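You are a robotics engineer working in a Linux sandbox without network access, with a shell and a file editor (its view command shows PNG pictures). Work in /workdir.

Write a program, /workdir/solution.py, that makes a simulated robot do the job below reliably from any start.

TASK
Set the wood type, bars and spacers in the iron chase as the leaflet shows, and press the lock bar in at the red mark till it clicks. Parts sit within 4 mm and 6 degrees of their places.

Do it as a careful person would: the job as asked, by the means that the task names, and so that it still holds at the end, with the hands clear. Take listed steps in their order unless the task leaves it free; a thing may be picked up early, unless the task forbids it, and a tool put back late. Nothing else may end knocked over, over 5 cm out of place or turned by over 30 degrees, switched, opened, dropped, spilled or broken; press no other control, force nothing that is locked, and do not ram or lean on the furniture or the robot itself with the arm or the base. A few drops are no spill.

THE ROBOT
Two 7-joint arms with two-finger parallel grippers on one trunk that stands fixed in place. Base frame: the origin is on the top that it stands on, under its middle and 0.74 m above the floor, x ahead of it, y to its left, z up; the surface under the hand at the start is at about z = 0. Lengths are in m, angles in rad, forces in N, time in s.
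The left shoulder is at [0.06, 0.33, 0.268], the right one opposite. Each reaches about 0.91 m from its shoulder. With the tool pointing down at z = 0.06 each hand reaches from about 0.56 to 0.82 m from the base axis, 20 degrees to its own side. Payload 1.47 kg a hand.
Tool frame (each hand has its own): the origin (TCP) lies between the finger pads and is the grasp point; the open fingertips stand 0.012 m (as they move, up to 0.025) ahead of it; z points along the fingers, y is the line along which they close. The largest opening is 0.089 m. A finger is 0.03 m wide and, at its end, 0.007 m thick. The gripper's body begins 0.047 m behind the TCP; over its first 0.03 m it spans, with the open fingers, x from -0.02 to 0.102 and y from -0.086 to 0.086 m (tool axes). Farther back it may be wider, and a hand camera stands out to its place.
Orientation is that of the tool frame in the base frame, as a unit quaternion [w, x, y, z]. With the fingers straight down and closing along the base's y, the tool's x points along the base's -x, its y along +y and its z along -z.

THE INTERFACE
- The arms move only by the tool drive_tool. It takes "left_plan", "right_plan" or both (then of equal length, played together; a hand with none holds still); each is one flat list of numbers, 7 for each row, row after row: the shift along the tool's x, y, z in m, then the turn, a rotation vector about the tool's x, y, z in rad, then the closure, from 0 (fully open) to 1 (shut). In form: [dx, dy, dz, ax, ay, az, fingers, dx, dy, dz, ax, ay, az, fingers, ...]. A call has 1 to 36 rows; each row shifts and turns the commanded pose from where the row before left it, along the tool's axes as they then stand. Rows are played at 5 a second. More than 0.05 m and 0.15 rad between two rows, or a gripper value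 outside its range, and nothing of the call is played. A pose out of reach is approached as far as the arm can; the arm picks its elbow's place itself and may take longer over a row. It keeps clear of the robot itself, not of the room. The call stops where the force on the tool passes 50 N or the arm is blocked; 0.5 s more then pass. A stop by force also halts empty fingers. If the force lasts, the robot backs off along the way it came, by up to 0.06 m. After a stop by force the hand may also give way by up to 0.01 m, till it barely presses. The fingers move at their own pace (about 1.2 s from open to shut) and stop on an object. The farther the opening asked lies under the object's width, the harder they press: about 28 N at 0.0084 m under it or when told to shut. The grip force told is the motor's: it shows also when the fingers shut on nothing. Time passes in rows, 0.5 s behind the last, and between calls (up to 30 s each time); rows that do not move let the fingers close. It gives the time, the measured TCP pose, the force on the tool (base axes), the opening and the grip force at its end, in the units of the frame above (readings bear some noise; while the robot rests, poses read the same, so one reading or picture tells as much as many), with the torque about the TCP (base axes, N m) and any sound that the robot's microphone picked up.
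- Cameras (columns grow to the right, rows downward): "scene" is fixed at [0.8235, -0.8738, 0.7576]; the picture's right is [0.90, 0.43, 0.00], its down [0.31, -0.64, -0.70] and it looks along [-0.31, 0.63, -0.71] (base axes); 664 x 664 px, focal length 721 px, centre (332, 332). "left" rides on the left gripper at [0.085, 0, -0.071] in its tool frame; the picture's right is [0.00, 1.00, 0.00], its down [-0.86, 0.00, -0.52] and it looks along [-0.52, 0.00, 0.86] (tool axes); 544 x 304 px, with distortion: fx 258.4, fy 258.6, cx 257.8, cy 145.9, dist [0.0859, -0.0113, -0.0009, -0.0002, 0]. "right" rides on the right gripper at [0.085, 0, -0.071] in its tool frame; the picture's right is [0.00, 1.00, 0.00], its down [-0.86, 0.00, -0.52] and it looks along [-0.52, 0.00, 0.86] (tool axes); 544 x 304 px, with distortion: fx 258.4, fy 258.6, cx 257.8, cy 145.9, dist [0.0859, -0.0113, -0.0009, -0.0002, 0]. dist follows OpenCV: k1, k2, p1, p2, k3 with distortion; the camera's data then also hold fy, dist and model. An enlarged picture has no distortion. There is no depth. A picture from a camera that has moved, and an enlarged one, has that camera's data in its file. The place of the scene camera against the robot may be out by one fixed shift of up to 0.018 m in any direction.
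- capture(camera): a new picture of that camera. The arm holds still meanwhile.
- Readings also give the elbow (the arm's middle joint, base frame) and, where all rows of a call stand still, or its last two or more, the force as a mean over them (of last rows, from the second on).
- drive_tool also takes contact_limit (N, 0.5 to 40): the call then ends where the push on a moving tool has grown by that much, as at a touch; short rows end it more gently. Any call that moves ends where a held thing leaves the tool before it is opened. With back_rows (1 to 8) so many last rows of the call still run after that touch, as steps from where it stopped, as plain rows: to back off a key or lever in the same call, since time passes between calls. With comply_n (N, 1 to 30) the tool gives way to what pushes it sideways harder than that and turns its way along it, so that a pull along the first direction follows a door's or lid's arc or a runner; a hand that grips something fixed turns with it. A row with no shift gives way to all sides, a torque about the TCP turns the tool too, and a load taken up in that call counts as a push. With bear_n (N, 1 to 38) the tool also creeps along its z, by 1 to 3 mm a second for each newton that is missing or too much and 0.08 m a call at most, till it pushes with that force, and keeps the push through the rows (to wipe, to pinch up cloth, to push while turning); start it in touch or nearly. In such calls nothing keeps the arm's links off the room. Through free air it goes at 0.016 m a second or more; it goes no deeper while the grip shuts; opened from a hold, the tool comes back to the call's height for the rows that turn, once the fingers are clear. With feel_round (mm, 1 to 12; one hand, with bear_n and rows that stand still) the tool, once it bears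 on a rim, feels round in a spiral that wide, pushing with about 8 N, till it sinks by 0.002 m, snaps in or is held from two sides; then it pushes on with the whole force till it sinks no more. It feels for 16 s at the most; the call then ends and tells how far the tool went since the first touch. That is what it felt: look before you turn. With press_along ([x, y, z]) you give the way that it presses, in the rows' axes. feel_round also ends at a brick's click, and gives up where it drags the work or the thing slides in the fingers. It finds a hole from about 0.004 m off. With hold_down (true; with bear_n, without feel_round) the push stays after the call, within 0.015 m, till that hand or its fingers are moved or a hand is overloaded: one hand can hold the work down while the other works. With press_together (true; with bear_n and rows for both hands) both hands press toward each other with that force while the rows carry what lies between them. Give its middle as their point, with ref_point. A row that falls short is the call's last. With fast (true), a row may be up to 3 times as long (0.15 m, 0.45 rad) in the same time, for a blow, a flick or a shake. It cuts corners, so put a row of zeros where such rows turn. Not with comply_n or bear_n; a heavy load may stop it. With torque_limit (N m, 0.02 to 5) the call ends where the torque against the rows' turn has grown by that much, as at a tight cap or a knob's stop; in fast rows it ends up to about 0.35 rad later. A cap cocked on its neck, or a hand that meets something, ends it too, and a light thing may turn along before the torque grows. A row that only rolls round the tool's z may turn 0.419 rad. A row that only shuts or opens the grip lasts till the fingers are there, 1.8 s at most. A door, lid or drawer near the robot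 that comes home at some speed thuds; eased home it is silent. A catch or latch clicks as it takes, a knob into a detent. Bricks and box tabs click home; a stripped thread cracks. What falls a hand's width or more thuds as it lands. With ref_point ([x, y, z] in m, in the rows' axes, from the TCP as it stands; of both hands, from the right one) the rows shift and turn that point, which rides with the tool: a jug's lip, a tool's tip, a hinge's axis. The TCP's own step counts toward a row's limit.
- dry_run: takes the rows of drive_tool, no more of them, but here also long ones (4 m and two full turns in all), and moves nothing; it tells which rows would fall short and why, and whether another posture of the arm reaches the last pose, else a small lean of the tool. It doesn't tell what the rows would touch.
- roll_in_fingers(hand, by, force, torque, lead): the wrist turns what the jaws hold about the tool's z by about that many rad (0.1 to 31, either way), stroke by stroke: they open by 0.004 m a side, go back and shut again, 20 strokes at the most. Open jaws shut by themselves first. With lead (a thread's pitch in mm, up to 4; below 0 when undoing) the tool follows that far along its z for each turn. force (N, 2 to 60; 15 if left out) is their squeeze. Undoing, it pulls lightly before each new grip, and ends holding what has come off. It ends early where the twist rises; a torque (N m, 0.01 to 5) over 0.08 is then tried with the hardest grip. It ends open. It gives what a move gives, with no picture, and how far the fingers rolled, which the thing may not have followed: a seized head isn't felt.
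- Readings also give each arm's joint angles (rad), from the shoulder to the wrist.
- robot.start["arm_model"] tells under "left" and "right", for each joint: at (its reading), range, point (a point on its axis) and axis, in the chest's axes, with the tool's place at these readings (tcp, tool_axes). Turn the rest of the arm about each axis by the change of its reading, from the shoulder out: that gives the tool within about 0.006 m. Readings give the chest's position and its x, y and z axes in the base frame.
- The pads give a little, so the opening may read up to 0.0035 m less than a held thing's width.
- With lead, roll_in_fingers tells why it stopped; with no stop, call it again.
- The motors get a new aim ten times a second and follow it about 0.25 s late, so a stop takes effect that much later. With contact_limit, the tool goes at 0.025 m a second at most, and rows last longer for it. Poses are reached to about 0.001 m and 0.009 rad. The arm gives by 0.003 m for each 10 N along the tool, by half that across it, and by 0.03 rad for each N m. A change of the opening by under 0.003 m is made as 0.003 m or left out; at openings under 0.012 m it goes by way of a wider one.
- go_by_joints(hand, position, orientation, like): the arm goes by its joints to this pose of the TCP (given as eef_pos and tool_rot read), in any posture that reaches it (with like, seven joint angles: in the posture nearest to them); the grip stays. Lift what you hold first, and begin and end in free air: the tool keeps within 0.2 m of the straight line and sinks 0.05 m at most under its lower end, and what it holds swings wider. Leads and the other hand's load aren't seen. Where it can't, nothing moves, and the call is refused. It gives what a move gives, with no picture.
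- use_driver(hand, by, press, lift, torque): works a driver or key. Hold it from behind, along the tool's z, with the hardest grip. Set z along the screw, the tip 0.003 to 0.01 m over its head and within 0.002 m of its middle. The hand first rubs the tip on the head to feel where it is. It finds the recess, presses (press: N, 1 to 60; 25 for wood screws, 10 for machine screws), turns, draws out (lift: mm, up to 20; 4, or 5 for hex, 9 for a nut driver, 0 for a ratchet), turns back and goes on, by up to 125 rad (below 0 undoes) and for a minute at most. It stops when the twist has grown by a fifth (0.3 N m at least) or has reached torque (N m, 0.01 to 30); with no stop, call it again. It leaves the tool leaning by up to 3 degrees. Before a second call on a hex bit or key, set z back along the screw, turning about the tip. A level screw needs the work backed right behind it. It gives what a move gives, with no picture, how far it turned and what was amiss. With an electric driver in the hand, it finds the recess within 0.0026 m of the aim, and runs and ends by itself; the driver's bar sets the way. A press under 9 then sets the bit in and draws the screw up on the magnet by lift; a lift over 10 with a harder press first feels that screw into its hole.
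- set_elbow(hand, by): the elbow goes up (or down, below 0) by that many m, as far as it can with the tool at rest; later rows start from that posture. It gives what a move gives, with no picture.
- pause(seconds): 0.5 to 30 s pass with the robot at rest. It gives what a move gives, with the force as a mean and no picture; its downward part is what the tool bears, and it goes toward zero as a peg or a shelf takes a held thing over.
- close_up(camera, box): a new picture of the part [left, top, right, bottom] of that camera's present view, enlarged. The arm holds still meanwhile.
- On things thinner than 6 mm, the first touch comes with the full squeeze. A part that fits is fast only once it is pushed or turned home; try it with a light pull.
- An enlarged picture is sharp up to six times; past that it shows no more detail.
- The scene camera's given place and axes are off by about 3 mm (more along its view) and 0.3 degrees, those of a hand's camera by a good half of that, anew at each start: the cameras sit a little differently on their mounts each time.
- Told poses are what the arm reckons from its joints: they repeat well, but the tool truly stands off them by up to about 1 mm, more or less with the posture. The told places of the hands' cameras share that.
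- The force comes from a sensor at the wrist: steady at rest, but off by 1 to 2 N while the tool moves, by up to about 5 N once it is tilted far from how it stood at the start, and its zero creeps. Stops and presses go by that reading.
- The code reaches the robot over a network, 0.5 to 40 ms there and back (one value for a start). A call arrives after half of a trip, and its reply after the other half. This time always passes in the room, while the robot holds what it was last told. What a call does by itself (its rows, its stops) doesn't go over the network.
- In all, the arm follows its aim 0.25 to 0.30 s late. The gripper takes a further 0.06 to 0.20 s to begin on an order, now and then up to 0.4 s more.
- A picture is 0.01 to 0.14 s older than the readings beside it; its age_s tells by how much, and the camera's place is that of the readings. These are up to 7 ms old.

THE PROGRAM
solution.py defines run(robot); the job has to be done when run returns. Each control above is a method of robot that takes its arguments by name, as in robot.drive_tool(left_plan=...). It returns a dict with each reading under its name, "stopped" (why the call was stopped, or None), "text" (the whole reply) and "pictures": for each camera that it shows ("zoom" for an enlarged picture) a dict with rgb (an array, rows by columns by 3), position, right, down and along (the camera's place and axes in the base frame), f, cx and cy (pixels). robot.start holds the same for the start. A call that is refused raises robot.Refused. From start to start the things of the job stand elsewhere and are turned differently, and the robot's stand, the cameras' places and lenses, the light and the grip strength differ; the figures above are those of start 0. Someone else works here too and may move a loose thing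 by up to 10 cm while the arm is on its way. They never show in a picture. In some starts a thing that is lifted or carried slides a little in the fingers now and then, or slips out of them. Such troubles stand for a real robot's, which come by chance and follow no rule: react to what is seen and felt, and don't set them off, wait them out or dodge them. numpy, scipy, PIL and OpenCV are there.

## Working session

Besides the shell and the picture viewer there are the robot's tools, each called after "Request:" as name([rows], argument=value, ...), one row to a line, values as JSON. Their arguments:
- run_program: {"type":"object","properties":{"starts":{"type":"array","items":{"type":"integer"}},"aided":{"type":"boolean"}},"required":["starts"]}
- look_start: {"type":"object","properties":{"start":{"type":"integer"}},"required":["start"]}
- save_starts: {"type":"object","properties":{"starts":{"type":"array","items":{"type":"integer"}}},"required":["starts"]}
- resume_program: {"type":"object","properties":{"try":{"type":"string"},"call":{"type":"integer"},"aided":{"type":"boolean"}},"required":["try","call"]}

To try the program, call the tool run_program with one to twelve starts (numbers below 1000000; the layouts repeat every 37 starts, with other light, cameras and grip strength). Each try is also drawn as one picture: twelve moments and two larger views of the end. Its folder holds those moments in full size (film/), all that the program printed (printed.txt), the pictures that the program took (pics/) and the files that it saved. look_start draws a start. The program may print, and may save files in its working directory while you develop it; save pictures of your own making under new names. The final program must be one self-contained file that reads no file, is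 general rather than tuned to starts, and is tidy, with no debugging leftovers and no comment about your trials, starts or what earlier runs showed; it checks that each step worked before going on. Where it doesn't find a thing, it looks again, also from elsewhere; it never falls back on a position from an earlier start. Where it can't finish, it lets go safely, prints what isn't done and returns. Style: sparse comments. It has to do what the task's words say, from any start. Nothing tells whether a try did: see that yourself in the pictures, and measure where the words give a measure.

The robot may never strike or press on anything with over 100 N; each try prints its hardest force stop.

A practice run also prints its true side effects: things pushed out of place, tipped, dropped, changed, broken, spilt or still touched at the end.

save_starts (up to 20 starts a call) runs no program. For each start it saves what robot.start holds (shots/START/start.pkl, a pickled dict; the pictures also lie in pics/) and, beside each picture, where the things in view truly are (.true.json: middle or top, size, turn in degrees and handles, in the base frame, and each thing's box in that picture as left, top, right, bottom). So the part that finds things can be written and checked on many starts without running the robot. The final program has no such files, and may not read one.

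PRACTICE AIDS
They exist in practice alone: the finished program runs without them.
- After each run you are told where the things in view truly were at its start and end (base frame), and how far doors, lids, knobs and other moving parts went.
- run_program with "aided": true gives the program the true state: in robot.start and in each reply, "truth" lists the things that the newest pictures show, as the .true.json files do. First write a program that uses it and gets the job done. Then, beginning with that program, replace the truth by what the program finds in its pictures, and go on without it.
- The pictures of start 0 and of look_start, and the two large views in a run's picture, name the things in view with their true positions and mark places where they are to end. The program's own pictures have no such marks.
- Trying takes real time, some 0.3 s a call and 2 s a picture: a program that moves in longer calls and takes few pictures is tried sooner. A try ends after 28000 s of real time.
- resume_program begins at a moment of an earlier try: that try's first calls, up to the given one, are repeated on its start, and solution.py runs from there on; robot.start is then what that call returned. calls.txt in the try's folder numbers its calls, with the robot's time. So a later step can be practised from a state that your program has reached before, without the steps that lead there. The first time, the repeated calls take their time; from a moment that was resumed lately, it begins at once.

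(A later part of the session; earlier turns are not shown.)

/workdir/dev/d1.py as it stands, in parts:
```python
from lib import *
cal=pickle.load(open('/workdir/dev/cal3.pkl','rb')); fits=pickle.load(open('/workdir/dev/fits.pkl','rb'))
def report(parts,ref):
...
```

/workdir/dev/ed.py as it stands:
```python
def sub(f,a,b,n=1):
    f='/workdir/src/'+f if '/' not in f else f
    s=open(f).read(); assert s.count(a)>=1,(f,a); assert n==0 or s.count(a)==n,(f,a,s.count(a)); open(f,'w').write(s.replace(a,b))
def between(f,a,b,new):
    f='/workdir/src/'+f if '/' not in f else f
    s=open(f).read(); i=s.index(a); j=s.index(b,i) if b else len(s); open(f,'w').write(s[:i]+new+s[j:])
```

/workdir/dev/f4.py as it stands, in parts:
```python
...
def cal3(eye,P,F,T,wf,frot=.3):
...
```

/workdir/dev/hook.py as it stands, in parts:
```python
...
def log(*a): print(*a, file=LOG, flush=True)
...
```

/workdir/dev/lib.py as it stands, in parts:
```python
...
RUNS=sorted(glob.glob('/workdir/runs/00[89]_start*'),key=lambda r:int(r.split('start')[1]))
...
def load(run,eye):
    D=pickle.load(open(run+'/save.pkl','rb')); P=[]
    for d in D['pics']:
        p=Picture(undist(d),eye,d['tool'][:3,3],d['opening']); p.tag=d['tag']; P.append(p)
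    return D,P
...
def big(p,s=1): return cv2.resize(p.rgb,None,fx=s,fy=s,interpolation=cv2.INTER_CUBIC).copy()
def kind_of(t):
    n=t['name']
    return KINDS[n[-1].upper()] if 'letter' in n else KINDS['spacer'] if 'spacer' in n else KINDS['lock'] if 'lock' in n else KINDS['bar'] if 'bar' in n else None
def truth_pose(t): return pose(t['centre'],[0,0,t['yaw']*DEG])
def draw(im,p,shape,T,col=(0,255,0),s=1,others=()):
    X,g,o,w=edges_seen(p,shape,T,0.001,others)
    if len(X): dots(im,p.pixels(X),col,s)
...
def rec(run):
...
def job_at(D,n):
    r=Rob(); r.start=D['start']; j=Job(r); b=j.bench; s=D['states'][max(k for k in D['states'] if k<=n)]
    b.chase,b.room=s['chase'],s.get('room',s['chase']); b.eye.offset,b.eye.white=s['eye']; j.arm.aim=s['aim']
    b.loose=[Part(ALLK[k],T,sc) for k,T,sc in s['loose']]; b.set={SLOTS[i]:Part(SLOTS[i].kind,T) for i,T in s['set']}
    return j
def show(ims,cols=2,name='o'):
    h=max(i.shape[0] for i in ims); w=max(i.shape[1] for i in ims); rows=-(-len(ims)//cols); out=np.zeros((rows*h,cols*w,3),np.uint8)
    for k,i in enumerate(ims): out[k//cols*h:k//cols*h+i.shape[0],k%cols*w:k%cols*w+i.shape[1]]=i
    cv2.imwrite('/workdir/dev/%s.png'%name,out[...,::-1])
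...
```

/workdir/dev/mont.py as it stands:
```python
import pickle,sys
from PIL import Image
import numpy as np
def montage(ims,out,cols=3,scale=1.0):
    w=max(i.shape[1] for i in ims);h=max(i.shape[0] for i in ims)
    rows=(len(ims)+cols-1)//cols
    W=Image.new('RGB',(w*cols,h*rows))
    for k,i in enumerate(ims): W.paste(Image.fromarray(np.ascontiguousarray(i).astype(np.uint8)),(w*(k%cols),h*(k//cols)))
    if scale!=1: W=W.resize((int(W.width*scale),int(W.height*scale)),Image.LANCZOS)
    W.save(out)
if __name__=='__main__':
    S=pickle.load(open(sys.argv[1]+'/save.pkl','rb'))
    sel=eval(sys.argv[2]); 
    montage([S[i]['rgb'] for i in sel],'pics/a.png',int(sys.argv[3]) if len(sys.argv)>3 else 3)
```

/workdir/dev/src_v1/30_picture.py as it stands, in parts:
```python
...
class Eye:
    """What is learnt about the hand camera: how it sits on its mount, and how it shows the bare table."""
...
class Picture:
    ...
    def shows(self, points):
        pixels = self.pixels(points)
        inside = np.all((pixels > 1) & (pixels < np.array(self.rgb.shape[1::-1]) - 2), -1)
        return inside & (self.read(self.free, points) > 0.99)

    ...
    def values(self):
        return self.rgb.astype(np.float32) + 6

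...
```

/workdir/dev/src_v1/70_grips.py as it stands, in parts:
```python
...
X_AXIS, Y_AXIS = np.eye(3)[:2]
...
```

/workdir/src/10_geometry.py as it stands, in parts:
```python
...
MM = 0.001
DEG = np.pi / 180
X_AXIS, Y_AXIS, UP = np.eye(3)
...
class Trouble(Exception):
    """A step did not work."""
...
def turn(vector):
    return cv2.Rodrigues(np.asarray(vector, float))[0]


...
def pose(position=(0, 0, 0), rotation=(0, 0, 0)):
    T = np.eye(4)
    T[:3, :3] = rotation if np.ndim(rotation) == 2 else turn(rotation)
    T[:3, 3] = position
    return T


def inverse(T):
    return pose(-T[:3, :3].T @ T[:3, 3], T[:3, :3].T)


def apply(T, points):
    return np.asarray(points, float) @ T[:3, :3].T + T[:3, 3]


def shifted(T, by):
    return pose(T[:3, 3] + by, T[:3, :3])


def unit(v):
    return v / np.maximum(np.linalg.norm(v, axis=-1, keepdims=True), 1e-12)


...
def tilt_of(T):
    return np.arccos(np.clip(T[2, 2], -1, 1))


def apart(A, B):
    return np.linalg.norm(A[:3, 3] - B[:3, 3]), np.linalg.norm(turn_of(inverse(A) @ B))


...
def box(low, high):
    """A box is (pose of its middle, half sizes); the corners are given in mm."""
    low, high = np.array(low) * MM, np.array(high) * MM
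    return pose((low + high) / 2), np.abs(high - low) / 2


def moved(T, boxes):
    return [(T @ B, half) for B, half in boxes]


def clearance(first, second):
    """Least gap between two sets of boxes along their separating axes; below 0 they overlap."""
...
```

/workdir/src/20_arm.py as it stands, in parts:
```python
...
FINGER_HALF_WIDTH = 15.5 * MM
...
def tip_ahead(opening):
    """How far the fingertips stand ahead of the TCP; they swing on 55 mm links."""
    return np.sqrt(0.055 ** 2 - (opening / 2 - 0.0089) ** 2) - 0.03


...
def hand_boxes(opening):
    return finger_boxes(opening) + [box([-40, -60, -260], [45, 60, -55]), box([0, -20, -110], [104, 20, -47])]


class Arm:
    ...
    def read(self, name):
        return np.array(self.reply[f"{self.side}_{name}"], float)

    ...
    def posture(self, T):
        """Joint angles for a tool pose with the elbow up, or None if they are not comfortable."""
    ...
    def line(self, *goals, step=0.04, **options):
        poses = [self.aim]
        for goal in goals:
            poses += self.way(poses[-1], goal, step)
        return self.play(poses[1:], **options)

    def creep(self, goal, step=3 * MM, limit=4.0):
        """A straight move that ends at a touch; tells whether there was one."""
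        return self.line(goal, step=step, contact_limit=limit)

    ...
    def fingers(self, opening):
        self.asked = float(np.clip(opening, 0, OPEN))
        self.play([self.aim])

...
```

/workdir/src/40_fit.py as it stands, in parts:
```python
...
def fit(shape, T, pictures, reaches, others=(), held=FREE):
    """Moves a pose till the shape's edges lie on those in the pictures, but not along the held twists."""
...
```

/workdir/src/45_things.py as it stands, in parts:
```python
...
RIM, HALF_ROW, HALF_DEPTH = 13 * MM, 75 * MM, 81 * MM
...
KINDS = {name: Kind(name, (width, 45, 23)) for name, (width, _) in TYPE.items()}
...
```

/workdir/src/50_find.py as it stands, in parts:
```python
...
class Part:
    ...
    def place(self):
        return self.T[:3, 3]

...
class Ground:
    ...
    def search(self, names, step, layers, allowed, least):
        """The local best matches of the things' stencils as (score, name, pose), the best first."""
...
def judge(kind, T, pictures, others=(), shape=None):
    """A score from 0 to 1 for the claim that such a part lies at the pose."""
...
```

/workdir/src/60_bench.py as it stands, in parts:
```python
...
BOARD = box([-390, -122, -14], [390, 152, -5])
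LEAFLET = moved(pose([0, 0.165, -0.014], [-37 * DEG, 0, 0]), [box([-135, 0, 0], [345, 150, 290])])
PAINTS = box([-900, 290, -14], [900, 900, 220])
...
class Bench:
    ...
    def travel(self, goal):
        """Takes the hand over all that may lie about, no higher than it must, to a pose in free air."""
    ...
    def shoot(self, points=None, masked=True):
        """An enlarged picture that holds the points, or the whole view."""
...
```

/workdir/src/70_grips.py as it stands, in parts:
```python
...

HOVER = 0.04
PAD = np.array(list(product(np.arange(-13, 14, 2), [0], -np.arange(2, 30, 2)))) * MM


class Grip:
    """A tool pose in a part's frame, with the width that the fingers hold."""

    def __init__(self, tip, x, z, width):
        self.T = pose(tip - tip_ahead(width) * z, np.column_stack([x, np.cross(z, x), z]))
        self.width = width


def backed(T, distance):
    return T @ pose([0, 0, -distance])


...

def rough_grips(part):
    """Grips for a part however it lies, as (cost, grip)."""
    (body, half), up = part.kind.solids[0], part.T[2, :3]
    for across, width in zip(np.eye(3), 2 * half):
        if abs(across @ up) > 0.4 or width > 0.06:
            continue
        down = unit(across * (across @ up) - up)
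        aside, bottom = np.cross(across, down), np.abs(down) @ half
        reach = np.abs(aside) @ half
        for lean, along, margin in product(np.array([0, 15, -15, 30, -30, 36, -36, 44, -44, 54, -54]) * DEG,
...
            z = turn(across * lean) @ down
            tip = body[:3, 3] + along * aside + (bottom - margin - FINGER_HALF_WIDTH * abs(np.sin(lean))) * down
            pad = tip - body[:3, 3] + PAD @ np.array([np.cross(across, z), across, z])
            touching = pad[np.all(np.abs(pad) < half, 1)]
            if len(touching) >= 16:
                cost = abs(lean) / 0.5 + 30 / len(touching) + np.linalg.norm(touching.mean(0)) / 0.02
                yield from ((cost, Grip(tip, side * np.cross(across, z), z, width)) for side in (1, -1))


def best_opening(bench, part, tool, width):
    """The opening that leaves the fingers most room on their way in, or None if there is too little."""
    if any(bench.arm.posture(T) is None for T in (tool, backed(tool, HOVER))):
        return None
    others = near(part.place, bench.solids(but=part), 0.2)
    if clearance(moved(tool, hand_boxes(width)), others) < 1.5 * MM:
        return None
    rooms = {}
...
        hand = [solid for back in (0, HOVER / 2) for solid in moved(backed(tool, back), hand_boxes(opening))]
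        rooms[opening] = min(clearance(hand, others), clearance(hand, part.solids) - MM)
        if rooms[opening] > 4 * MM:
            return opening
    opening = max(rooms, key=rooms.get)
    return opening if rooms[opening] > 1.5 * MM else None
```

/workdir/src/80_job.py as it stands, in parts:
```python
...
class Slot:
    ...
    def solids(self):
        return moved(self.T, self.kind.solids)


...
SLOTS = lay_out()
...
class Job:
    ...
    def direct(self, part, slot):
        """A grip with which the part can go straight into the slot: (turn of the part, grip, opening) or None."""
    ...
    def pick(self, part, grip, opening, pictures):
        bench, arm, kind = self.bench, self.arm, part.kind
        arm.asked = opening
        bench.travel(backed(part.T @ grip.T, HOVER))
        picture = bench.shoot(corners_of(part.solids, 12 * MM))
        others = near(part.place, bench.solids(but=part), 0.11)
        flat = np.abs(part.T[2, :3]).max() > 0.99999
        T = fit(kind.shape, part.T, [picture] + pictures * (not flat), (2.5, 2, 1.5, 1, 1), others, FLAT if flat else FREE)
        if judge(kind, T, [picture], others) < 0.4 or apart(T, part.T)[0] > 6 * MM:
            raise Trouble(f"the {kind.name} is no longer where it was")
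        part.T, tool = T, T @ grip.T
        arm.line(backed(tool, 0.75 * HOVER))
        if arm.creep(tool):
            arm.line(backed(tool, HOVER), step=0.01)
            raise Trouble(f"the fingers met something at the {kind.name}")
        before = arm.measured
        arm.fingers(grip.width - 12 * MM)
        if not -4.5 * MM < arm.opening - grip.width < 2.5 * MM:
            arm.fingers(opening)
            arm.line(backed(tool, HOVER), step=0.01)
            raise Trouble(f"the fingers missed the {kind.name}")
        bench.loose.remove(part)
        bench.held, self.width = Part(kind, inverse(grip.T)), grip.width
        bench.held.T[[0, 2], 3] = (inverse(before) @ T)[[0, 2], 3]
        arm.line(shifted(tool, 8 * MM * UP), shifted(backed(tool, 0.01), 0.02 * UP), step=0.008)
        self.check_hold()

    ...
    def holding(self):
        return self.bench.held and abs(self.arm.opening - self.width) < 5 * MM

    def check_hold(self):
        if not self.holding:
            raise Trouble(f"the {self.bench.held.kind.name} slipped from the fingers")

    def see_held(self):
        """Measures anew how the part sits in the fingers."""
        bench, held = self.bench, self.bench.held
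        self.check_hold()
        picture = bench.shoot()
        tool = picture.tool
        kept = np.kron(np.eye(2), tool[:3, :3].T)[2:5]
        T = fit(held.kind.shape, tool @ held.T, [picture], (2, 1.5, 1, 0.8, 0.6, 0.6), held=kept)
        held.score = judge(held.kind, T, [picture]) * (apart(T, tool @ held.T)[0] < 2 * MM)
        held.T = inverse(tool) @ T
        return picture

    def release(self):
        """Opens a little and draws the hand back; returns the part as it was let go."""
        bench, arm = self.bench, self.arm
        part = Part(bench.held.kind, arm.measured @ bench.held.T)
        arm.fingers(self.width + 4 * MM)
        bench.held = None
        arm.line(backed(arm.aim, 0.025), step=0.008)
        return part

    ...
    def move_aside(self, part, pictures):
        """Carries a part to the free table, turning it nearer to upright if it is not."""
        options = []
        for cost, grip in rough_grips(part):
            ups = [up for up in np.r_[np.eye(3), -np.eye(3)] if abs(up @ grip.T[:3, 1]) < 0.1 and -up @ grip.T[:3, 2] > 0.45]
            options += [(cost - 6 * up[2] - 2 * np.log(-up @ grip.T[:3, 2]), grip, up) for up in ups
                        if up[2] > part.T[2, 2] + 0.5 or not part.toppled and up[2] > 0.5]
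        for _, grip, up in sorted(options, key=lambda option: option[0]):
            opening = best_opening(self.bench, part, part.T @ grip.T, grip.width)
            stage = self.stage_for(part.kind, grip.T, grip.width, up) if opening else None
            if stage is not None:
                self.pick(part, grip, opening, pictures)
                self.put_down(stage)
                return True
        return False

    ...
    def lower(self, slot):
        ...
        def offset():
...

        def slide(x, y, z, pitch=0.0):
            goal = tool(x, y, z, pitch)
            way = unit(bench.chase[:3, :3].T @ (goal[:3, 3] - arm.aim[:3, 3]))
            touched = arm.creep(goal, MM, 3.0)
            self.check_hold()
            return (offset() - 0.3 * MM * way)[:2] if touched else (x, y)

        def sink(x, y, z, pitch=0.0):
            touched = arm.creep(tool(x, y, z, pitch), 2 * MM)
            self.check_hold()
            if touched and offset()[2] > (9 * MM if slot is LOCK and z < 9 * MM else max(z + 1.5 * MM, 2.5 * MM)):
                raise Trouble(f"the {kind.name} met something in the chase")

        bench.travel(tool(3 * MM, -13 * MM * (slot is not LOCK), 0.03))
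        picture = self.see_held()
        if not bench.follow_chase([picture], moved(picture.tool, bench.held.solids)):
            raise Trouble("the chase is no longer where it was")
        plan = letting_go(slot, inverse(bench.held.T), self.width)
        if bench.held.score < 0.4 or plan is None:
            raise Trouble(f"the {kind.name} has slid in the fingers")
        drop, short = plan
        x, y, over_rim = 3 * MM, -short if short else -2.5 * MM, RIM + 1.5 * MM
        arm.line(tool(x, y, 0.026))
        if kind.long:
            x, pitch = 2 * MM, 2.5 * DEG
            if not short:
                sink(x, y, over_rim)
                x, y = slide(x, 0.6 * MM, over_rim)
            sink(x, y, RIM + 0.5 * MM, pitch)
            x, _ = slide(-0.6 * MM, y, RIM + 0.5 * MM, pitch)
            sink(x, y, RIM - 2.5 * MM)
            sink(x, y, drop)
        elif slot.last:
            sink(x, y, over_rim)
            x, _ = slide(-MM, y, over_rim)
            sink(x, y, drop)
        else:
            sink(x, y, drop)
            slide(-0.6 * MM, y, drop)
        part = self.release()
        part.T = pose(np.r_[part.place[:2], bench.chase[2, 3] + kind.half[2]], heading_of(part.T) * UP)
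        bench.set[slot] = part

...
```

```bash
cd /workdir; grep -B4 -A8 "TROUBLE" runs/015_start8/log.txt | cut -c1-190; echo; echo == 0; grep -B5 -A3 "TROUBLE" runs/015_start0/log.txt | cut -c1-190; echo; for s in 16 8 0 12; do grep held runs/015_start$s/log.txt | sed 's/.*held//' | cut -c1-100 | awk '{print}' | sort -t']' -k3 | head -3; done
```

```text
   #471 inspect 14/14 ba(0.3,1.5,-0.3|0.60) S(-1.1,0.8,-0.3|0.94) TRUE-EST [-0.  -0.1 -0.1] yaw 0 tilt 0 
#475 t=800 SLOT 14 bar(-230,-88,4 t0 0.90) loose 3 TRUE-EST [ 0.  0. -0.] yaw 0 tilt 0
   #481 picked bar open 34 width 16.0 read 16.0 lean 0 TRUE-EST [-0.2 -0.3 -0. ] yaw 0 tilt 0
   #483 held [ 1.5 -0.  -0. ] [-0.  -0.   0.1] 0.83 TRUE-EST [ 0.8 -0.5 -1.2] yaw -0 tilt 0
   #483 lower TROUBLE the bar has slid in the fingers
      #486 drive cont=3.0 row 13 touch  [-0.2, -1.1, 1.6]
   #488 released [ 249.3 -246.6   -4.8] [ 0.  -0.1 -0.2]
      #490 go_by    [0.0, -1.6, 1.0]
   #493 inspect 14/14 ba(0.3,1.5,-0.3|0.52) S(-1.3,0.6,-0.0|0.87) TRUE-EST [ 0.4 -0.4 -0.1] yaw -0 tilt 0 
#493 recovered
#497 t=843 SLOT 14 bar(250,-245,-5 t0 0.87) loose 3 TRUE-EST [-0.4 -0.4 -0. ] yaw -0 tilt 0
   #503 picked bar open 34 width 16.0 read 16.0 lean 0 TRUE-EST [ 0.1 -0.2 -0. ] yaw -0 tilt 0
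   #505 held [ 0.2 -0.   0. ] [-0.   0.  -0.1] 0.79 TRUE-EST [ 0.1 -0.9 -0.1] yaw -0 tilt 1

== 0
#35 round [-170.   15.    0.] 15 
#39 round [-320.   15.    0.] 16 
#39 survey 16 bar(230,-37,4 t0 0.79) O(309,103,7 t0 0.73) N(325,27,7 t0 0.69) lock(231,-106,6 t0 0.77) D(228,108,7 t0 0.84) T(165,12,7 t0 0.82) spacer(228,31,3 t0 0.83) spacer(164,85,3 t0 0.
#43 t=84 SLOT 0 bar(-194,-95,4 t0 0.88) loose 16 TRUE-EST [-0.2  1.1  1.1] yaw -0 tilt 0
      #49 drive  row 4 (right hand): the held thing left the tool  [0.2, -0.2, 0.2]
   #49 pick TROUBLE the bar slipped from the fingers
#54 round [-194.6  -95.3    0. ] 16 bar(230,-37,4 t0 0.79) O(309,103,7 t0 0.73) N(325,27,7 t0 0.69) lock(231,-106,6 t0 0.77) D(228,108,7 t0 0.84) T(165,12,7 t0 0.82) spacer(228,31,3 t0 0.83)
#54 recovered
#58 t=105 SLOT 0 bar(-194,-94,4 t0 0.87) loose 16 TRUE-EST [-0.3  0.9  1.1] yaw -0 tilt 0
--
   #125 released [ 150.6 -244.     1.4] [-0.1  0.4 45.1]
      #127 go_by    [0.5, 0.2, -0.1]
#130 t=226 SLOT 2 N(150,-245,-2 t0 0.83) loose 15 TRUE-EST [0.4 0.7 1.1] yaw -0 tilt 0
   #136 picked N open 63 width 45.0 read 44.8 lean 0 TRUE-EST [0.1 0.5 1.1] yaw -0 tilt 0
   #138 held [ 2.1  1.3 -0. ] [-0.  -0.  -0.2] 0.00 TRUE-EST [-0.5  0.4 -2.4] yaw 0 tilt 1
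   #138 lower TROUBLE the N has slid in the fingers
      #141 drive cont=3.0 row 11 touch  [0.4, -0.1, 0.3]
   #143 released [ 252.  -243.6    1.3] [-0.1 -0.1  0.1]
   #147 inspect 2/2 sp(-0.9,0.8,-0.2|0.94) TRUE-EST [0.5 0.6 1. ] yaw 0 tilt 0 
--
   #315 held [ 0.9  0.2 -0. ] [ 0. -0.  0.] 0.79 TRUE-EST [ 0.4  0.9 -1.2] yaw 0 tilt 0
   #322 released [  0.5 -17.1   1.4] [ 0.1  0.1 -0.1]
   #328 pushed 7 back [ 0.5 -0.1] opening 60
   #332 inspect 8/8 ba(-0.4,-0.5,-0.1|0.74) TRUE-EST [0.2 0.5 1. ] yaw 0 tilt 0 
#336 t=558 SLOT 8 O(309,103,7 t0 0.85) loose 9 TRUE-EST [-0.5  1.4  1.1] yaw -0 tilt 0
   #338 pick TROUBLE the O is no longer where it was
      #341 go_by    [0.4, -0.3, -0.1]
#344 round [297.8 100.1   0.1] 9 S(-140,121,7 t0 0.87) I(-355,42,7 t0 0.76) bar(-230,-37,4 t0 0.82) U(-228,108,7 t0 0.84) spacer(-195,130,6 t90 0.71) lock(231,-106,6 t0 0.80) T(165,12,7 t0 0
#344 recovered
--
   #529 inspect 14/14 ba(-0.3,1.1,-0.0|0.55) S(-1.2,0.7,0.0|0.89) TRUE-EST [-0.4  0.6  0.9] yaw 0 tilt 0 
#533 t=854 SLOT 14 bar(-229,-37,4 t0 0.90) loose 3 TRUE-EST [-0.6  1.   1.1] yaw 0 tilt 0
   #539 picked bar open 34 width 16.0 read 16.0 lean 0 TRUE-EST [-0.2  0.7  1.1] yaw -0 tilt 0
   #541 held [ 1.2 -0.1  0. ] [-0.  0. -0.] 0.63 TRUE-EST [0.1 0.4 0.7] yaw -0 tilt 0
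      #546 drive cont=4.0 row 4 touch  [1.3, -0.8, 0.6]
   #546 lower TROUBLE the bar met something in the chase
      #549 drive cont=3.0 row 14 touch  [-0.1, 0.2, 1.3]
   #551 released [ 250.7 -243.8   -6.5] [-0.1 -0.4  0.4]
   #557 inspect 14/14 ba(-0.3,1.1,-0.0|0.57) S(-1.3,0.7,0.1|0.88) TRUE-EST [-0.3  0.7  0.9] yaw -0 tilt 0 

 [-0.3 -0.5  0. ] [ 0.  -0.  -0.1] 0.59 TRUE-EST [ 0.1  0.  -0. ] yaw -0 tilt 0
 [-0.6 -0.4  0. ] [ 0. -0. -0.] 0.67 TRUE-EST [ 0.3 -0.   0.4] yaw 0 tilt 0
 [-0.3  0.1  0. ] [-0.  -0.   0.8] 0.71 TRUE-EST [0.3 0.2 0.4] yaw -0 tilt 0
 [-0.6  0.2  0. ] [ 0.  -0.   0.2] 0.72 TRUE-EST [ 0.2 -0.5 -0.6] yaw -0 tilt 0
 [-0.1  0.2  0. ] [ 0.   0.  -0.2] 0.74 TRUE-EST [-0.5 -0.4 -0.1] yaw -0 tilt 0
 [-0.   0.5  0. ] [ 0.   0.  -0.4] 0.75 TRUE-EST [ 0.8 -0.6  0.1] yaw -0 tilt 0
 thing left the tool  [0.2, -0.2, 0.2]
 [ 2.1  1.3 -0. ] [-0.  -0.  -0.2] 0.00 TRUE-EST [-0.5  0.4 -2.4] yaw 0 tilt 1
 [-0.2 -0.6  0. ] [ 0. -0. -0.] 0.57 TRUE-EST [0.6 0.4 0.9] yaw -0 tilt 0
 [-0.1 -0.   0. ] [ 0.  -0.  -0.3] 0.68 TRUE-EST [ 0.7 -0.2 -0.8] yaw -0 tilt 0
 [-0.4 -0.2  0. ] [ 0.  -0.  -0.3] 0.78 TRUE-EST [ 0.2 -0.2 -0.8] yaw -0 tilt 0
 [-0.5 -0.   0. ] [-0.  0. -0.] 0.79 TRUE-EST [-0.1 -0.1 -0.3] yaw -0 tilt 0
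```

```bash
cd /workdir; cat > dev/h1.py <<'EOF'
import re,sys,glob
import numpy as np
for run in sys.argv[1:]:
  for f in sorted(glob.glob('/workdir/runs/%s*/log.txt'%run)):
    out=[]; zs=[]
    for l in open(f):
        m=re.search(r'picked (\w+)',l)
        if m: k=m.group(1)
        m=re.search(r'#(\d+) held \[(.*?)\] \[(.*?)\] (\S+) TRUE-EST \[(.*?)\] yaw (\S+) tilt (\S+)',l)
        if m:
            h=[float(x) for x in m.group(2).split()]; t=[float(x) for x in m.group(5).split()]
            out.append('%s:%.1f/%s u%.1f z%.1f%s'%(k[:2],h[0],m.group(4)[1:],t[0],t[2],' t'+m.group(7) if m.group(7)!='0' else ''))
    print(f.split('/')[-2],' | '.join(out))
EOF
python3 dev/h1.py 015; grep -n -i -A3 "slid\|slip" runs/015_start0/calls.txt | head; head -5 runs/015_start0/calls.txt | cut -c1-200
```

```text
015_start0 ba:0.1/.85 u0.2 z0.7 | sp:1.0/.95 u0.4 z1.5 | N:2.1/.00 u-0.5 z-2.4 t1 | N:0.5/.76 u-0.6 z-1.1 | E:-0.5/.95 u0.3 z0.4 | P:0.4/.95 u-0.6 z0.9 | O:-0.7/.70 u-0.2 z0.9 | sp:0.4/.95 u0.2 z0.2 | ba:0.9/.79 u0.4 z-1.2 | O:-0.2/.71 u0.2 z0.0 | I:-0.5/.85 u0.7 z0.7 | D:0.0/.72 u0.8 z0.5 | U:-0.2/.57 u0.6 z0.9 | T:0.4/.96 u0.6 z0.1 | S:0.2/.83 u0.2 z1.0 | ba:1.2/.63 u0.1 z0.7 | ba:1.3/.64 u-0.5 z0.4 | lo:0.1/.78 u-0.1 z0.1
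015_start12 ba:-0.5/.79 u-0.1 z-0.3 | sp:0.6/.87 u-0.1 z-1.0 | N:-0.4/.78 u0.2 z-0.8 | E:-0.4/.94 u-0.2 z-0.6 | P:-0.1/.88 u-0.1 z-0.1 | O:-0.1/.68 u0.7 z-0.8 | sp:-0.4/.96 u-1.0 z-0.8 | ba:-0.2/.81 u-0.5 z-0.2
015_start16 ba:0.2/.82 u-0.1 z0.3 t1 | sp:1.3/.94 u1.0 z-0.1 t1 | N:-0.3/.77 u0.5 z-0.2 | E:0.2/.95 u1.1 z-0.5 | P:-0.2/.84 u0.5 z-0.3 | O:-0.6/.67 u0.3 z0.4 | sp:-0.3/.93 u-0.4 z0.6 | ba:-0.7/.83 u0.2 z0.3 t1 | O:-0.3/.71 u0.3 z0.4 | I:-0.5/.88 u1.1 z-0.4 | D:0.2/.95 u0.1 z-0.1 | U:-0.3/.59 u0.1 z-0.0 | T:0.3/.91 u0.2 z-0.6 | S:0.1/.92 u-0.5 z0.7 | ba:0.2/.86 u0.7 z-0.1 | lo:0.1/.80 u-0.1 z-0.1
015_start8 ba:-0.1/.74 u-0.5 z-0.1 | sp:0.1/.95 u0.6 z-0.7 | N:-0.0/.75 u0.8 z0.1 | E:0.2/.99 u-0.5 z-0.1 | P:-0.4/.87 u0.0 z-0.5 | O:0.3/.98 u-0.5 z-0.7 | sp:-0.6/.84 u-0.0 z-0.5 | ba:-0.3/.81 u0.2 z-1.0 | O:-0.7/.75 u-0.4 z-0.9 | I:-0.3/.90 u-0.0 z-0.7 | D:-0.6/.72 u0.2 z-0.6 | U:0.7/.83 u0.1 z-0.2 t1 | T:0.6/.98 u-0.9 z-0.9 | S:0.4/.92 u-0.6 z-0.4 | ba:1.5/.83 u0.8 z-1.2 | ba:0.2/.79 u0.1 z-0.1 t1 | lo:-0.5/.77 u0.5 z0.1 t2
1 4.7 s drive_tool
2 12.1 s drive_tool
3 12.1 s close_up
4 16.8 s drive_tool
5 16.9 s close_up
```

```bash
cd /workdir; sed -n '/#344 recovered/,+5p' runs/015_start0/log.txt | cut -c1-200; cat > dev/t8.py <<'EOF'
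from lib import *
R,P,S,D=rec('015_start0'); ims=[]
for n in (336,338):
    p=P[n]; t=[t for t in p.truth if t['name'].endswith(' o')]; print(n,t)
    im=big(p); 
    for x in t: draw(im,p,KINDS['O'].shape,truth_pose(x))
    ims.append(im)
R,P,S,D=rec('015_start12')
k=[n for n in P if 276<n<=281]; ims+=[big(P[n]) for n in k]
show(ims)
j=job_at(D,290); b=j.bench; O=[p for p in b.loose if p.kind.name=='O' and p.place[0]>.8][0]; print(O.T, [(p.kind.name,apply(inverse(b.room),p.place)*1e3) for p in b.loose])
c=Counter()
for cost,g in rough_grips(O):
    tool=O.T@g.T; lean=180-tilt_of(tool)/DEG
    if j.arm.posture(tool) is None: c['reach']+=1; continue
    if j.arm.posture(backed(tool,HOVER)) is None: c['reach2']+=1; continue
    cl=[clearance(moved(tool,hand_boxes(g.width)),[s]) for s in b.solids(but=O)]
    c['ok' if min(cl)>1.5*MM else 'hit%d'%np.argmin(cl)]+=1
    if min(cl)>1.5*MM: print(lean,g.width,best_opening(b,O,tool,g.width),-g.T[2,2])
print(c)
EOF
cd dev; python3 t8.py
```

```text
#344 recovered
#348 t=581 SLOT 8 O(242,38,7 t0 0.79) loose 9 TRUE-EST [0.2 0.6 1.1] yaw 0 tilt 0
   #354 picked O open 63 width 45.0 read 44.8 lean 0 TRUE-EST [-0.2  0.8  1.1] yaw 0 tilt 0
   #356 held [-0.2 -0.2  0. ] [-0.  -0.   0.4] 0.71 TRUE-EST [0.2 0.1 0. ] yaw -0 tilt 0
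   #361 released [ -0.5 -10.5   0.6] [-0.1 -0.   0. ]
   #367 pushed 8 back [-0.5  1.1] opening 0
336 [{'name': 'poster letter o', 'centre': [0.811, -0.46, 0.021], 'size': [0.027, 0.045, 0.023], 'yaw': -123.0, 'tilt': 0, 'foot_top_z': [0.009, 0.032]}, {'name': 'poster letter o', 'centre': [0.576, -0.312, 0.026], 'size': [0.027, 0.045, 0.023], 'yaw': -45.0, 'tilt': 0, 'foot_top_z': [0.014, 0.037]}]
338 [{'name': 'poster letter o', 'centre': [0.752, -0.459, 0.021], 'size': [0.027, 0.045, 0.023], 'yaw': -122.0, 'tilt': 0, 'foot_top_z': [0.009, 0.032]}, {'name': 'poster letter o', 'centre': [0.576, -0.312, 0.026], 'size': [0.027, 0.045, 0.023], 'yaw': -45.0, 'tilt': 0, 'foot_top_z': [0.014, 0.037]}]
[[-0.76 -0.61  0.24  0.89]
 [ 0.65 -0.71  0.27 -0.46]
 [ 0.01  0.35  0.93  0.02]
 [ 0.    0.    0.    1.  ]] [('T', array([128.7 ,  44.99,   6.5 ])), ('spacer', array([125.24, 149.58,  43.59])), ('S', array([-160.43,  108.52,    6.5 ])), ('bar', array([-230.27,  -88.05,    3.5 ])), ('I', array([-333.02,   49.72,    6.5 ])), ('lock', array([ 232.16, -117.87,    6.  ])), ('I', array([124.79, 169.63,  22.43])), ('U', array([-237.17,   83.1 ,    6.5 ])), ('D', array([227.29, 107.19,   6.5 ])), ('O', array([364.03, 156.84,   5.89]))]
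Counter({'reach': 712, 'hit3': 10})
```

View /workdir/dev/o.png

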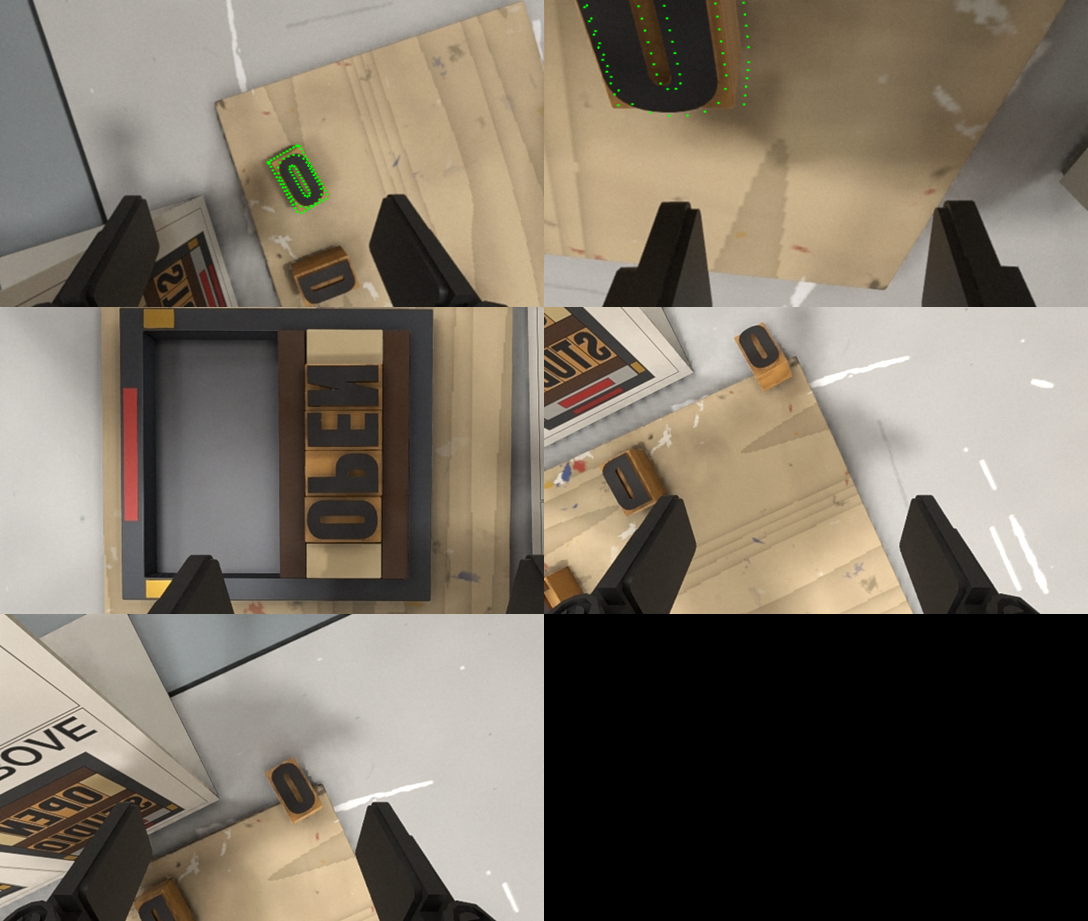

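```bash
cd /workdir; cat > dev/t9.py <<'EOF'
from lib import *
cal=pickle.load(open('/workdir/dev/cal3.pkl','rb')); ims=[]
for run in RUNS:
    eye=Eye(); D,P=load(run,eye); C,eye.offset=cal[run]
    u,v=np.meshgrid(np.arange(-250,450,2.),np.arange(260,120,-2.)); X=apply(C,np.dstack([u,v,0*u-14])*MM)
    out=np.zeros(u.shape+(3,),np.float32); best=np.zeros(u.shape)
    for p in P:
        if p.tag not in('sur','cal','over'): continue
        w=p.shows(X)/np.linalg.norm(X-p.origin,axis=2); m=w>best
        out[m]=p.read(p.values,X)[m]; best[m]=w[m]
    im=np.clip(out,0,255).astype(np.uint8); im=cv2.resize(im,None,fx=1.5,fy=1.5).copy()
    for uu in (-135,345): cv2.line(im,(int((uu+250)*.75),0),(int((uu+250)*.75),105),(255,0,0),1)
    for uu in (-100,0,100,200,300): cv2.line(im,(int((uu+250)*.75),90),(int((uu+250)*.75),105),(0,0,255),1)
    cv2.line(im,(0,int(95*.75)),(525,int(95*.75)),(255,0,0),1); cv2.putText(im,run[-7:],(3,12),0,.45,(0,0,255),1); ims.append(im)
show(ims,2)
EOF
cd dev; python3 t9.py
```

```text
(no output)
```

View /workdir/dev/o.png

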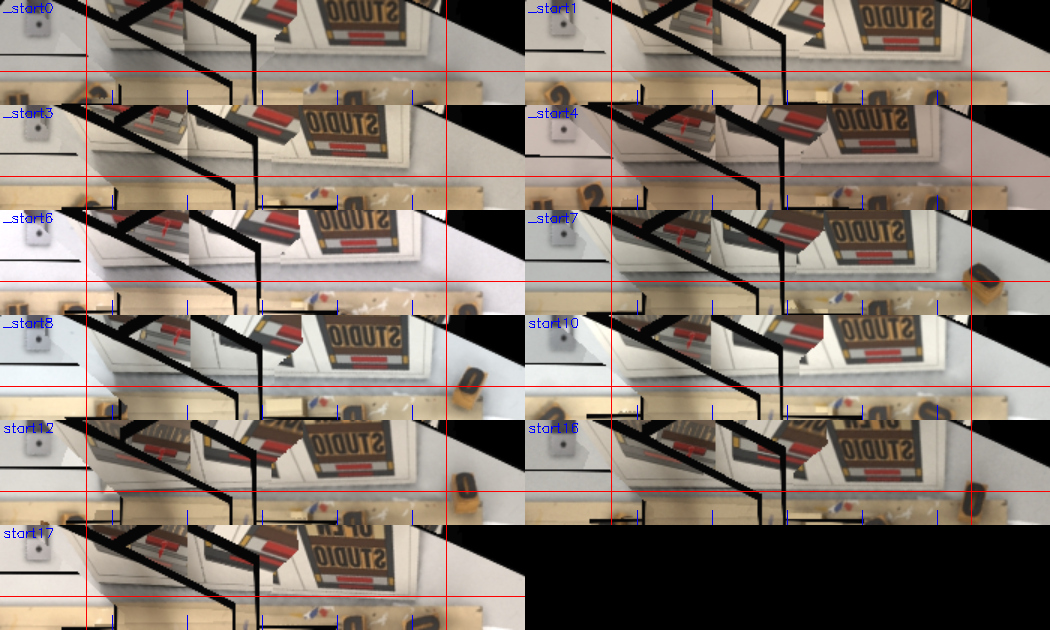

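```bash
cd /workdir/dev; python3 - <<'EOF'
from ed import *
sub('60_bench.py','pose([0, 0.165, -0.014], [-37 * DEG, 0, 0]), [box([-135, 0, 0], [345, 150, 290])]','pose([0, 0.168, -0.014], [-37 * DEG, 0, 0]), [box([-130, 0, 0], [334, 150, 290])]')
f='70_grips.py'
between(f,'class Grip','def backed','''class Grip:
    """A tool pose in a part's frame, with the width that the fingers hold; closing, they turn the part by skew."""

    def __init__(self, tip, x, z, width, skew=np.eye(4)):
        self.T = pose(tip - tip_ahead(width) * z, np.column_stack([x, np.cross(z, x), z]))
        self.width, self.approach = width, skew @ self.T


''')
between(f,'                yield from ((cost, Grip','def best_opening','''                for side, skew in product((1, -1), np.array([0, 12, -12, 22, -22]) * DEG):
                    grip = Grip(tip, side * np.cross(across, z), z, width, pose(rotation=skew * up))
                    yield cost + abs(skew) / 0.12, grip


''')
sub(f,'for opening in width + np.array([18, 13, 9, 6]) * MM:','for opening in width + np.array([18, 26, 13, 9, 6]) * MM:')
f='80_job.py'
sub(f,'bench.travel(backed(part.T @ grip.T, HOVER))','bench.travel(backed(part.T @ grip.approach, HOVER))')
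sub(f,'part.T, tool = T, T @ grip.T','part.T, tool = T, T @ grip.approach')
sub(f,'best_opening(self.bench, part, part.T @ grip.T, grip.width)','best_opening(self.bench, part, part.T @ grip.approach, grip.width)')
between(f,'    def see_held','    def release','''    def see_held(self):
        """Measures how far the part has slid down in the fingers, and whether it still sits square."""
        bench, held = self.bench, self.bench.held
        self.check_hold()
        picture = bench.shoot()
        kept = np.kron(np.eye(2), picture.tool[:3, :3].T)[[0, 3, 4]]
        tries = []
        for slide in np.array([0, 2.5, 5, 7.5]) * MM:
            T = fit(held.kind.shape, picture.tool @ shifted(held.T, slide * UP), [picture], (1.5, 1, 0.8, 0.6, 0.6), held=kept)
            tries.append((judge(held.kind, T, [picture]) - slide / 0.08, inverse(picture.tool) @ T))
        held.score, T = max(tries, key=lambda x: x[0])
        if T[2, 3] - held.place[2] > 1.5 * MM:
            held.T = shifted(held.T, (T[2, 3] - held.place[2] - 0.5 * MM) * UP)
        return picture

''')
between(f,'        def slide(x, y, z','        bench.travel(tool(3 * MM','''        def slide(x, y, z, pitch=0.0, play=0.3 * MM):
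            goal = tool(x, y, z, pitch)
            way = unit(bench.chase[:3, :3].T @ (goal[:3, 3] - arm.aim[:3, 3]))
            touched = arm.creep(goal, 0.8 * MM, 3.0)
            self.check_hold()
            return (offset() - play * way)[:2] if touched else (x, y)

        def sink(x, y, z, pitch=0.0):
            touched = arm.creep(tool(x, y, z, pitch), 2 * MM)
            self.check_hold()
            if touched and offset()[2] > max(z + 3 * MM, 8 * MM):
                raise Trouble(f"the {kind.name} met something in the chase")
            return offset()[2] + 0.8 * MM if touched else z

''')
between(f,'        if kind.long:\n            x, pitch','        part = self.release()','''        if kind.long:
            x, pitch = 2 * MM, 2.5 * DEG
            if not short:
                x, y = slide(x, 0.6 * MM, sink(x, y, over_rim))
            x, _ = slide(-2.2 * MM, y, sink(x, y, RIM + 0.5 * MM, pitch), pitch, 0.9 * MM)
            x = max(x, -1.2 * MM)
            sink(x, y, RIM - 2.5 * MM)
            sink(x, y, drop)
        elif slot.last:
            x, _ = slide(-1.5 * MM, y, sink(x, y, over_rim), play=0.6 * MM)
            sink(x, y, drop)
        else:
            slide(-0.6 * MM, y, sink(x, y, drop))
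''')
EOF
cat > f1.py <<'EOF'
from lib import *
R,P,S,D=rec('015_start12')
def truth(s):
    T={}
    for f in glob.glob('/workdir/shots/%d/pics/*.true.json'%s):
        t=json.load(open(f)); t=t if isinstance(t,list) else t['things']
        for x in t: T[(x['name'],tuple(x['centre']))]=x
    return list(T.values())
j=job_at(D,290); b=j.bench; b.set={}; room0=b.room.copy()
def can(part):
    for slot in SLOTS:
        if slot.kind is part.kind and j.direct(part,slot): return 'direct'
    j.pick=lambda part,grip,o,p: setattr(j,'g',(180-tilt_of(part.T@grip.approach)/DEG,apart(grip.T,grip.approach)[1]/DEG)); j.put_down=lambda s:None
    return ('lean %.0f skew %.0f'%j.g) if j.move_aside(part,[]) else 'NO'
if __name__=='__main__':
  rng=np.random.default_rng(0)
  for cx,cy in ((0.52,-0.315),(0.555,-0.35),(0.59,-0.35),(0.555,-0.385),(0.555,-0.315)):
    b.room=b.chase=pose([cx,cy,.014],-45*DEG*UP); out=[]; t=time.time()
    for yaw in range(0,180,20):
        R_=turn(-20*DEG*X_AXIS)@turn(yaw*DEG*UP)
        part=Part(KINDS['O'],b.room@pose([.364,.157,.0059],R_)); b.loose=[part]; out.append(can(part))
    print('%.3f'%np.linalg.norm(part.place[:2]-j.arm.shoulder[:2]),out,'%.0f s'%(time.time()-t))
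EOF
python3 f1.py; python3 - <<'EOF'
from lib import *
from f1 import truth
for s in range(20):
    T=truth(s); d=[(np.hypot(t['centre'][0]-.06,t['centre'][1]+.33),t['name'][-6:],t['centre'][:2],t['tilt']) for t in T if kind_of(t)]
    d.sort(); print(s,len(d),'%.3f %s %s %s'%d[-1],'| %.3f %s %s %s'%d[-2],'| near %.3f %s'%d[0][:2])
EOF
```

```text
0.839 ['lean 36 skew 22', 'NO', 'lean 46 skew 0', 'lean 31 skew 0', 'lean 36 skew 12', 'NO', 'lean 34 skew 0', 'lean 32 skew 0', 'lean 31 skew 0'] 10 s
0.879 ['NO', 'NO', 'lean 46 skew 0', 'lean 45 skew 0', 'NO', 'NO', 'lean 47 skew 0', 'lean 38 skew 0', 'lean 44 skew 12'] 6 s
0.914 ['NO', 'NO', 'NO', 'NO', 'NO', 'NO', 'NO', 'NO', 'NO'] 3 s
0.887 ['NO', 'NO', 'lean 46 skew 12', 'lean 45 skew 12', 'NO', 'NO', 'lean 47 skew 0', 'lean 45 skew 0', 'lean 44 skew 22'] 5 s
0.873 ['NO', 'NO', 'lean 46 skew 0', 'lean 45 skew 0', 'NO', 'NO', 'lean 47 skew 0', 'lean 45 skew 0', 'lean 44 skew 12'] 5 s
0 16 0.762 tter o [0.811, -0.46] 0 | 0.735 tter n [0.769, -0.525] 0 | near 0.269 re bar
1 16 0.796 tter o [0.841, -0.483] 0 | 0.784 tter n [0.815, -0.541] 0 | near 0.267 re bar
2 16 0.794 tter o [0.822, -0.552] 0 | 0.775 tter n [0.79, -0.59] 0 | near 0.239 re bar
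3 16 0.801 tter o [0.834, -0.537] 0 | 0.730 tter n [0.771, -0.495] 0 | near 0.262 re bar
4 16 0.754 tter o [0.805, -0.448] 0 | 0.722 tter n [0.763, -0.496] 0 | near 0.262 re bar
5 16 0.776 tter o [0.818, -0.496] 0 | 0.774 tter n [0.788, -0.592] 0 | near 0.228 re bar
6 16 0.812 tter o [0.854, -0.499] 0 | 0.754 tter n [0.773, -0.575] 0 | near 0.223 re bar
7 16 0.830 tter o [0.88, -0.456] 21 | 0.712 tter n [0.751, -0.502] 0 | near 0.262 re bar
8 16 0.843 tter o [0.892, -0.466] 19 | 0.821 tter n [0.852, -0.546] 18 | near 0.262 re bar
9 16 0.768 tter o [0.805, -0.518] 0 | 0.732 tter n [0.751, -0.573] 0 | near 0.252 re bar
10 15 0.732 tter o [0.778, -0.475] 0 | 0.702 tter n [0.724, -0.559] 0 | near 0.187 re bar
11 16 0.829 tter o [0.853, -0.573] 0 | 0.763 tter n [0.767, -0.616] 0 | near 0.251 re bar
12 16 0.838 tter o [0.888, -0.461] 21 | 0.753 tter n [0.769, -0.583] 0 | near 0.262 re bar
13 16 0.810 tter o [0.86, -0.46] 0 | 0.798 tter n [0.834, -0.525] 0 | near 0.262 re bar
14 16 0.819 tter o [0.865, -0.481] 0 | 0.742 tter n [0.771, -0.541] 0 | near 0.262 re bar
15 16 0.811 tter o [0.856, -0.484] 0 | 0.743 tter n [0.76, -0.579] 0 | near 0.262 re bar
16 15 0.784 tter o [0.827, -0.493] 0 | 0.751 tter n [0.775, -0.56] 0 | near 0.202 re bar
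17 16 0.854 tter o [0.892, -0.523] 0 | 0.813 tter n [0.827, -0.6] 0 | near 0.274 re bar
18 16 0.768 tter o [0.805, -0.518] 0 | 0.739 tter n [0.752, -0.59] 0 | near 0.215 re bar
19 16 0.823 tter o [0.852, -0.552] 0 | 0.778 tter n [0.793, -0.59] 0 | near 0.239 re bar
```

```bash
cd /workdir/dev; python3 - <<'EOF'
from ed import *
f='70_grips.py'
between(f,'def rough_grips','def best_opening','''def rough_grips(part):
    """Grips for a part however it lies, as (cost, grip)."""
    (body, half), up = part.kind.solids[0], part.T[2, :3]
    upright = np.eye(3)[np.abs(up).argmax()]
    for across, width in zip(np.eye(3), 2 * half):
        if abs(across @ up) > 0.45 or width > 0.06:
            continue
        down = unit(across * (across @ up) - up)
        aside, bottom = np.cross(across, down), np.abs(down) @ half
        reach = np.abs(aside) @ half
        for lean, along, margin in product(LEANS, np.array([0, 0.35, -0.35, 0.7, -0.7]) * reach, np.array([3, 7, 11, 15]) * MM):
            z = turn(across * lean) @ down
            tip = body[:3, 3] + along * aside + (bottom - margin - FINGER_HALF_WIDTH * abs(np.sin(lean))) * down
            pad = tip - body[:3, 3] + PAD @ np.array([np.cross(across, z), across, z])
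            touching = pad[np.all(np.abs(pad) < half, 1)]
            if len(touching) < 16:
                continue
            cost = abs(lean) / 0.5 + 30 / len(touching) + np.linalg.norm(touching.mean(0)) / 0.02
            central = not part.kind.long and len(touching) > 35 and abs(touching.mean(0) @ aside) < 5 * MM
            for side, skew in product((1, -1), SKEWS if central else SKEWS[:1]):
                yield cost + abs(skew) / 0.15, Grip(tip, side * np.cross(across, z), z, width, skew * upright)


''')
between(f,'class Grip','def backed','''class Grip:
    """A tool pose in a part's frame, with the width that the fingers hold; they may come at the part askew."""

    def __init__(self, tip, x, z, width, skew=(0, 0, 0)):
        self.T = pose(tip - tip_ahead(width) * z, np.column_stack([x, np.cross(z, x), z]))
        self.width, self.approach = width, pose(rotation=skew) @ self.T


''')
sub(f,'HOVER = 0.04\n','''HOVER = 0.04
LEANS = np.array([0, 15, -15, 30, -30, 36, -36, 44, -44, 54, -54]) * DEG
SKEWS = np.array([0, 15, -15, 30, -30, 45, -45]) * DEG
''')
f='80_job.py'
sub(f,'''        if not -4.5 * MM < arm.opening - grip.width < 2.5 * MM:
''','''        if not grip.width - 4.5 * MM < arm.opening < 2 * np.abs(grip.approach[:3, 1]) @ kind.solids[-1][1] + 2.5 * MM:
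''')
sub(f,'return self.bench.held and abs(self.arm.opening - self.width) < 5 * MM','return self.bench.held and self.arm.opening > self.width - 5 * MM')
sub(f,'arm.fingers(self.width + 4 * MM)','arm.fingers(max(self.width, arm.opening) + 4 * MM)')
EOF
grep -n "solids\[0\]\|solids\[-1\]" ../src/*.py | cut -c1-150; python3 f1.py
```

```text
../src/70_grips.py:25:    return Grip(np.array([along, 0, kind.half[2] - depth]), side * X_AXIS, -UP, 2 * kind.solids[-1][1][1])
../src/70_grips.py:30:    (body, half), up = part.kind.solids[0], part.T[2, :3]
../src/80_job.py:152:        if not grip.width - 4.5 * MM < arm.opening < 2 * np.abs(grip.approach[:3, 1]) @ kind.solids[-1][1] + 2.5 * MM:
0.839 ['lean 34 skew 30', 'lean 34 skew 45', 'lean 34 skew 15', 'lean 31 skew 0', 'lean 32 skew 15', 'lean 37 skew 30', 'lean 34 skew 0', 'lean 32 skew 0', 'lean 31 skew 0'] 7 s
0.879 ['NO', 'NO', 'lean 46 skew 0', 'lean 45 skew 0', 'NO', 'NO', 'lean 47 skew 0', 'lean 38 skew 0', 'NO'] 4 s
0.914 ['NO', 'NO', 'NO', 'NO', 'NO', 'NO', 'NO', 'NO', 'NO'] 2 s
0.887 ['NO', 'NO', 'NO', 'NO', 'NO', 'NO', 'lean 47 skew 0', 'lean 45 skew 0', 'NO'] 3 s
0.873 ['NO', 'NO', 'lean 46 skew 0', 'lean 45 skew 0', 'NO', 'NO', 'lean 47 skew 0', 'lean 45 skew 0', 'lean 47 skew 15'] 4 s
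```

```bash
cd /workdir/dev; cat > f2.py <<'EOF'
from f1 import *
b.room=b.chase=pose([0.555,-0.315,.014],-45*DEG*UP)
for yaw in (0,20,80,100):
    O=Part(KINDS['O'],b.room@pose([.364,.157,.0059],turn(-20*DEG*X_AXIS)@turn(yaw*DEG*UP))); b.loose=[O]
    c=Counter(); best=9
    for cost,g in rough_grips(O):
        tool=O.T@g.approach
        back=tool[:3,3]-0.247*tool[:3,2]-j.arm.shoulder; wrist=back-0.076*unit(back-(back@tool[:3,2])*tool[:3,2]); best=min(best,np.linalg.norm(wrist))
        if np.linalg.norm(wrist)>.655: c['far']+=1; continue
        if j.arm.posture(tool) is None: c['reach']+=1; continue
        if j.arm.posture(backed(tool,HOVER)) is None: c['reach2']+=1; continue
        cl=[clearance(moved(tool,hand_boxes(g.width)),[s]) for s in b.solids(but=O)]
        if min(cl)<1.5*MM: c['hit%d'%np.argmin(cl)]+=1; continue
        c['ok' if best_opening(b,O,tool,g.width) else 'noopen']+=1
    print(yaw,dict(c),best)
EOF
python3 f2.py
```

```text
0 {'far': 2174, 'reach': 41, 'noopen': 7, 'hit1': 7, 'ok': 3} 0.6351298361342802
20 {'far': 2422, 'reach': 43, 'hit1': 12, 'hit3': 12, 'noopen': 3} 0.6365516438056924
80 {'far': 2316, 'reach': 48, 'hit1': 12, 'hit0': 1, 'hit3': 12, 'noopen': 4, 'reach2': 15, 'ok': 4} 0.6294040543442866
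100 {'far': 2344, 'reach': 42, 'noopen': 8, 'hit1': 9, 'ok': 1, 'hit3': 2, 'reach2': 6} 0.6306762801116205
```

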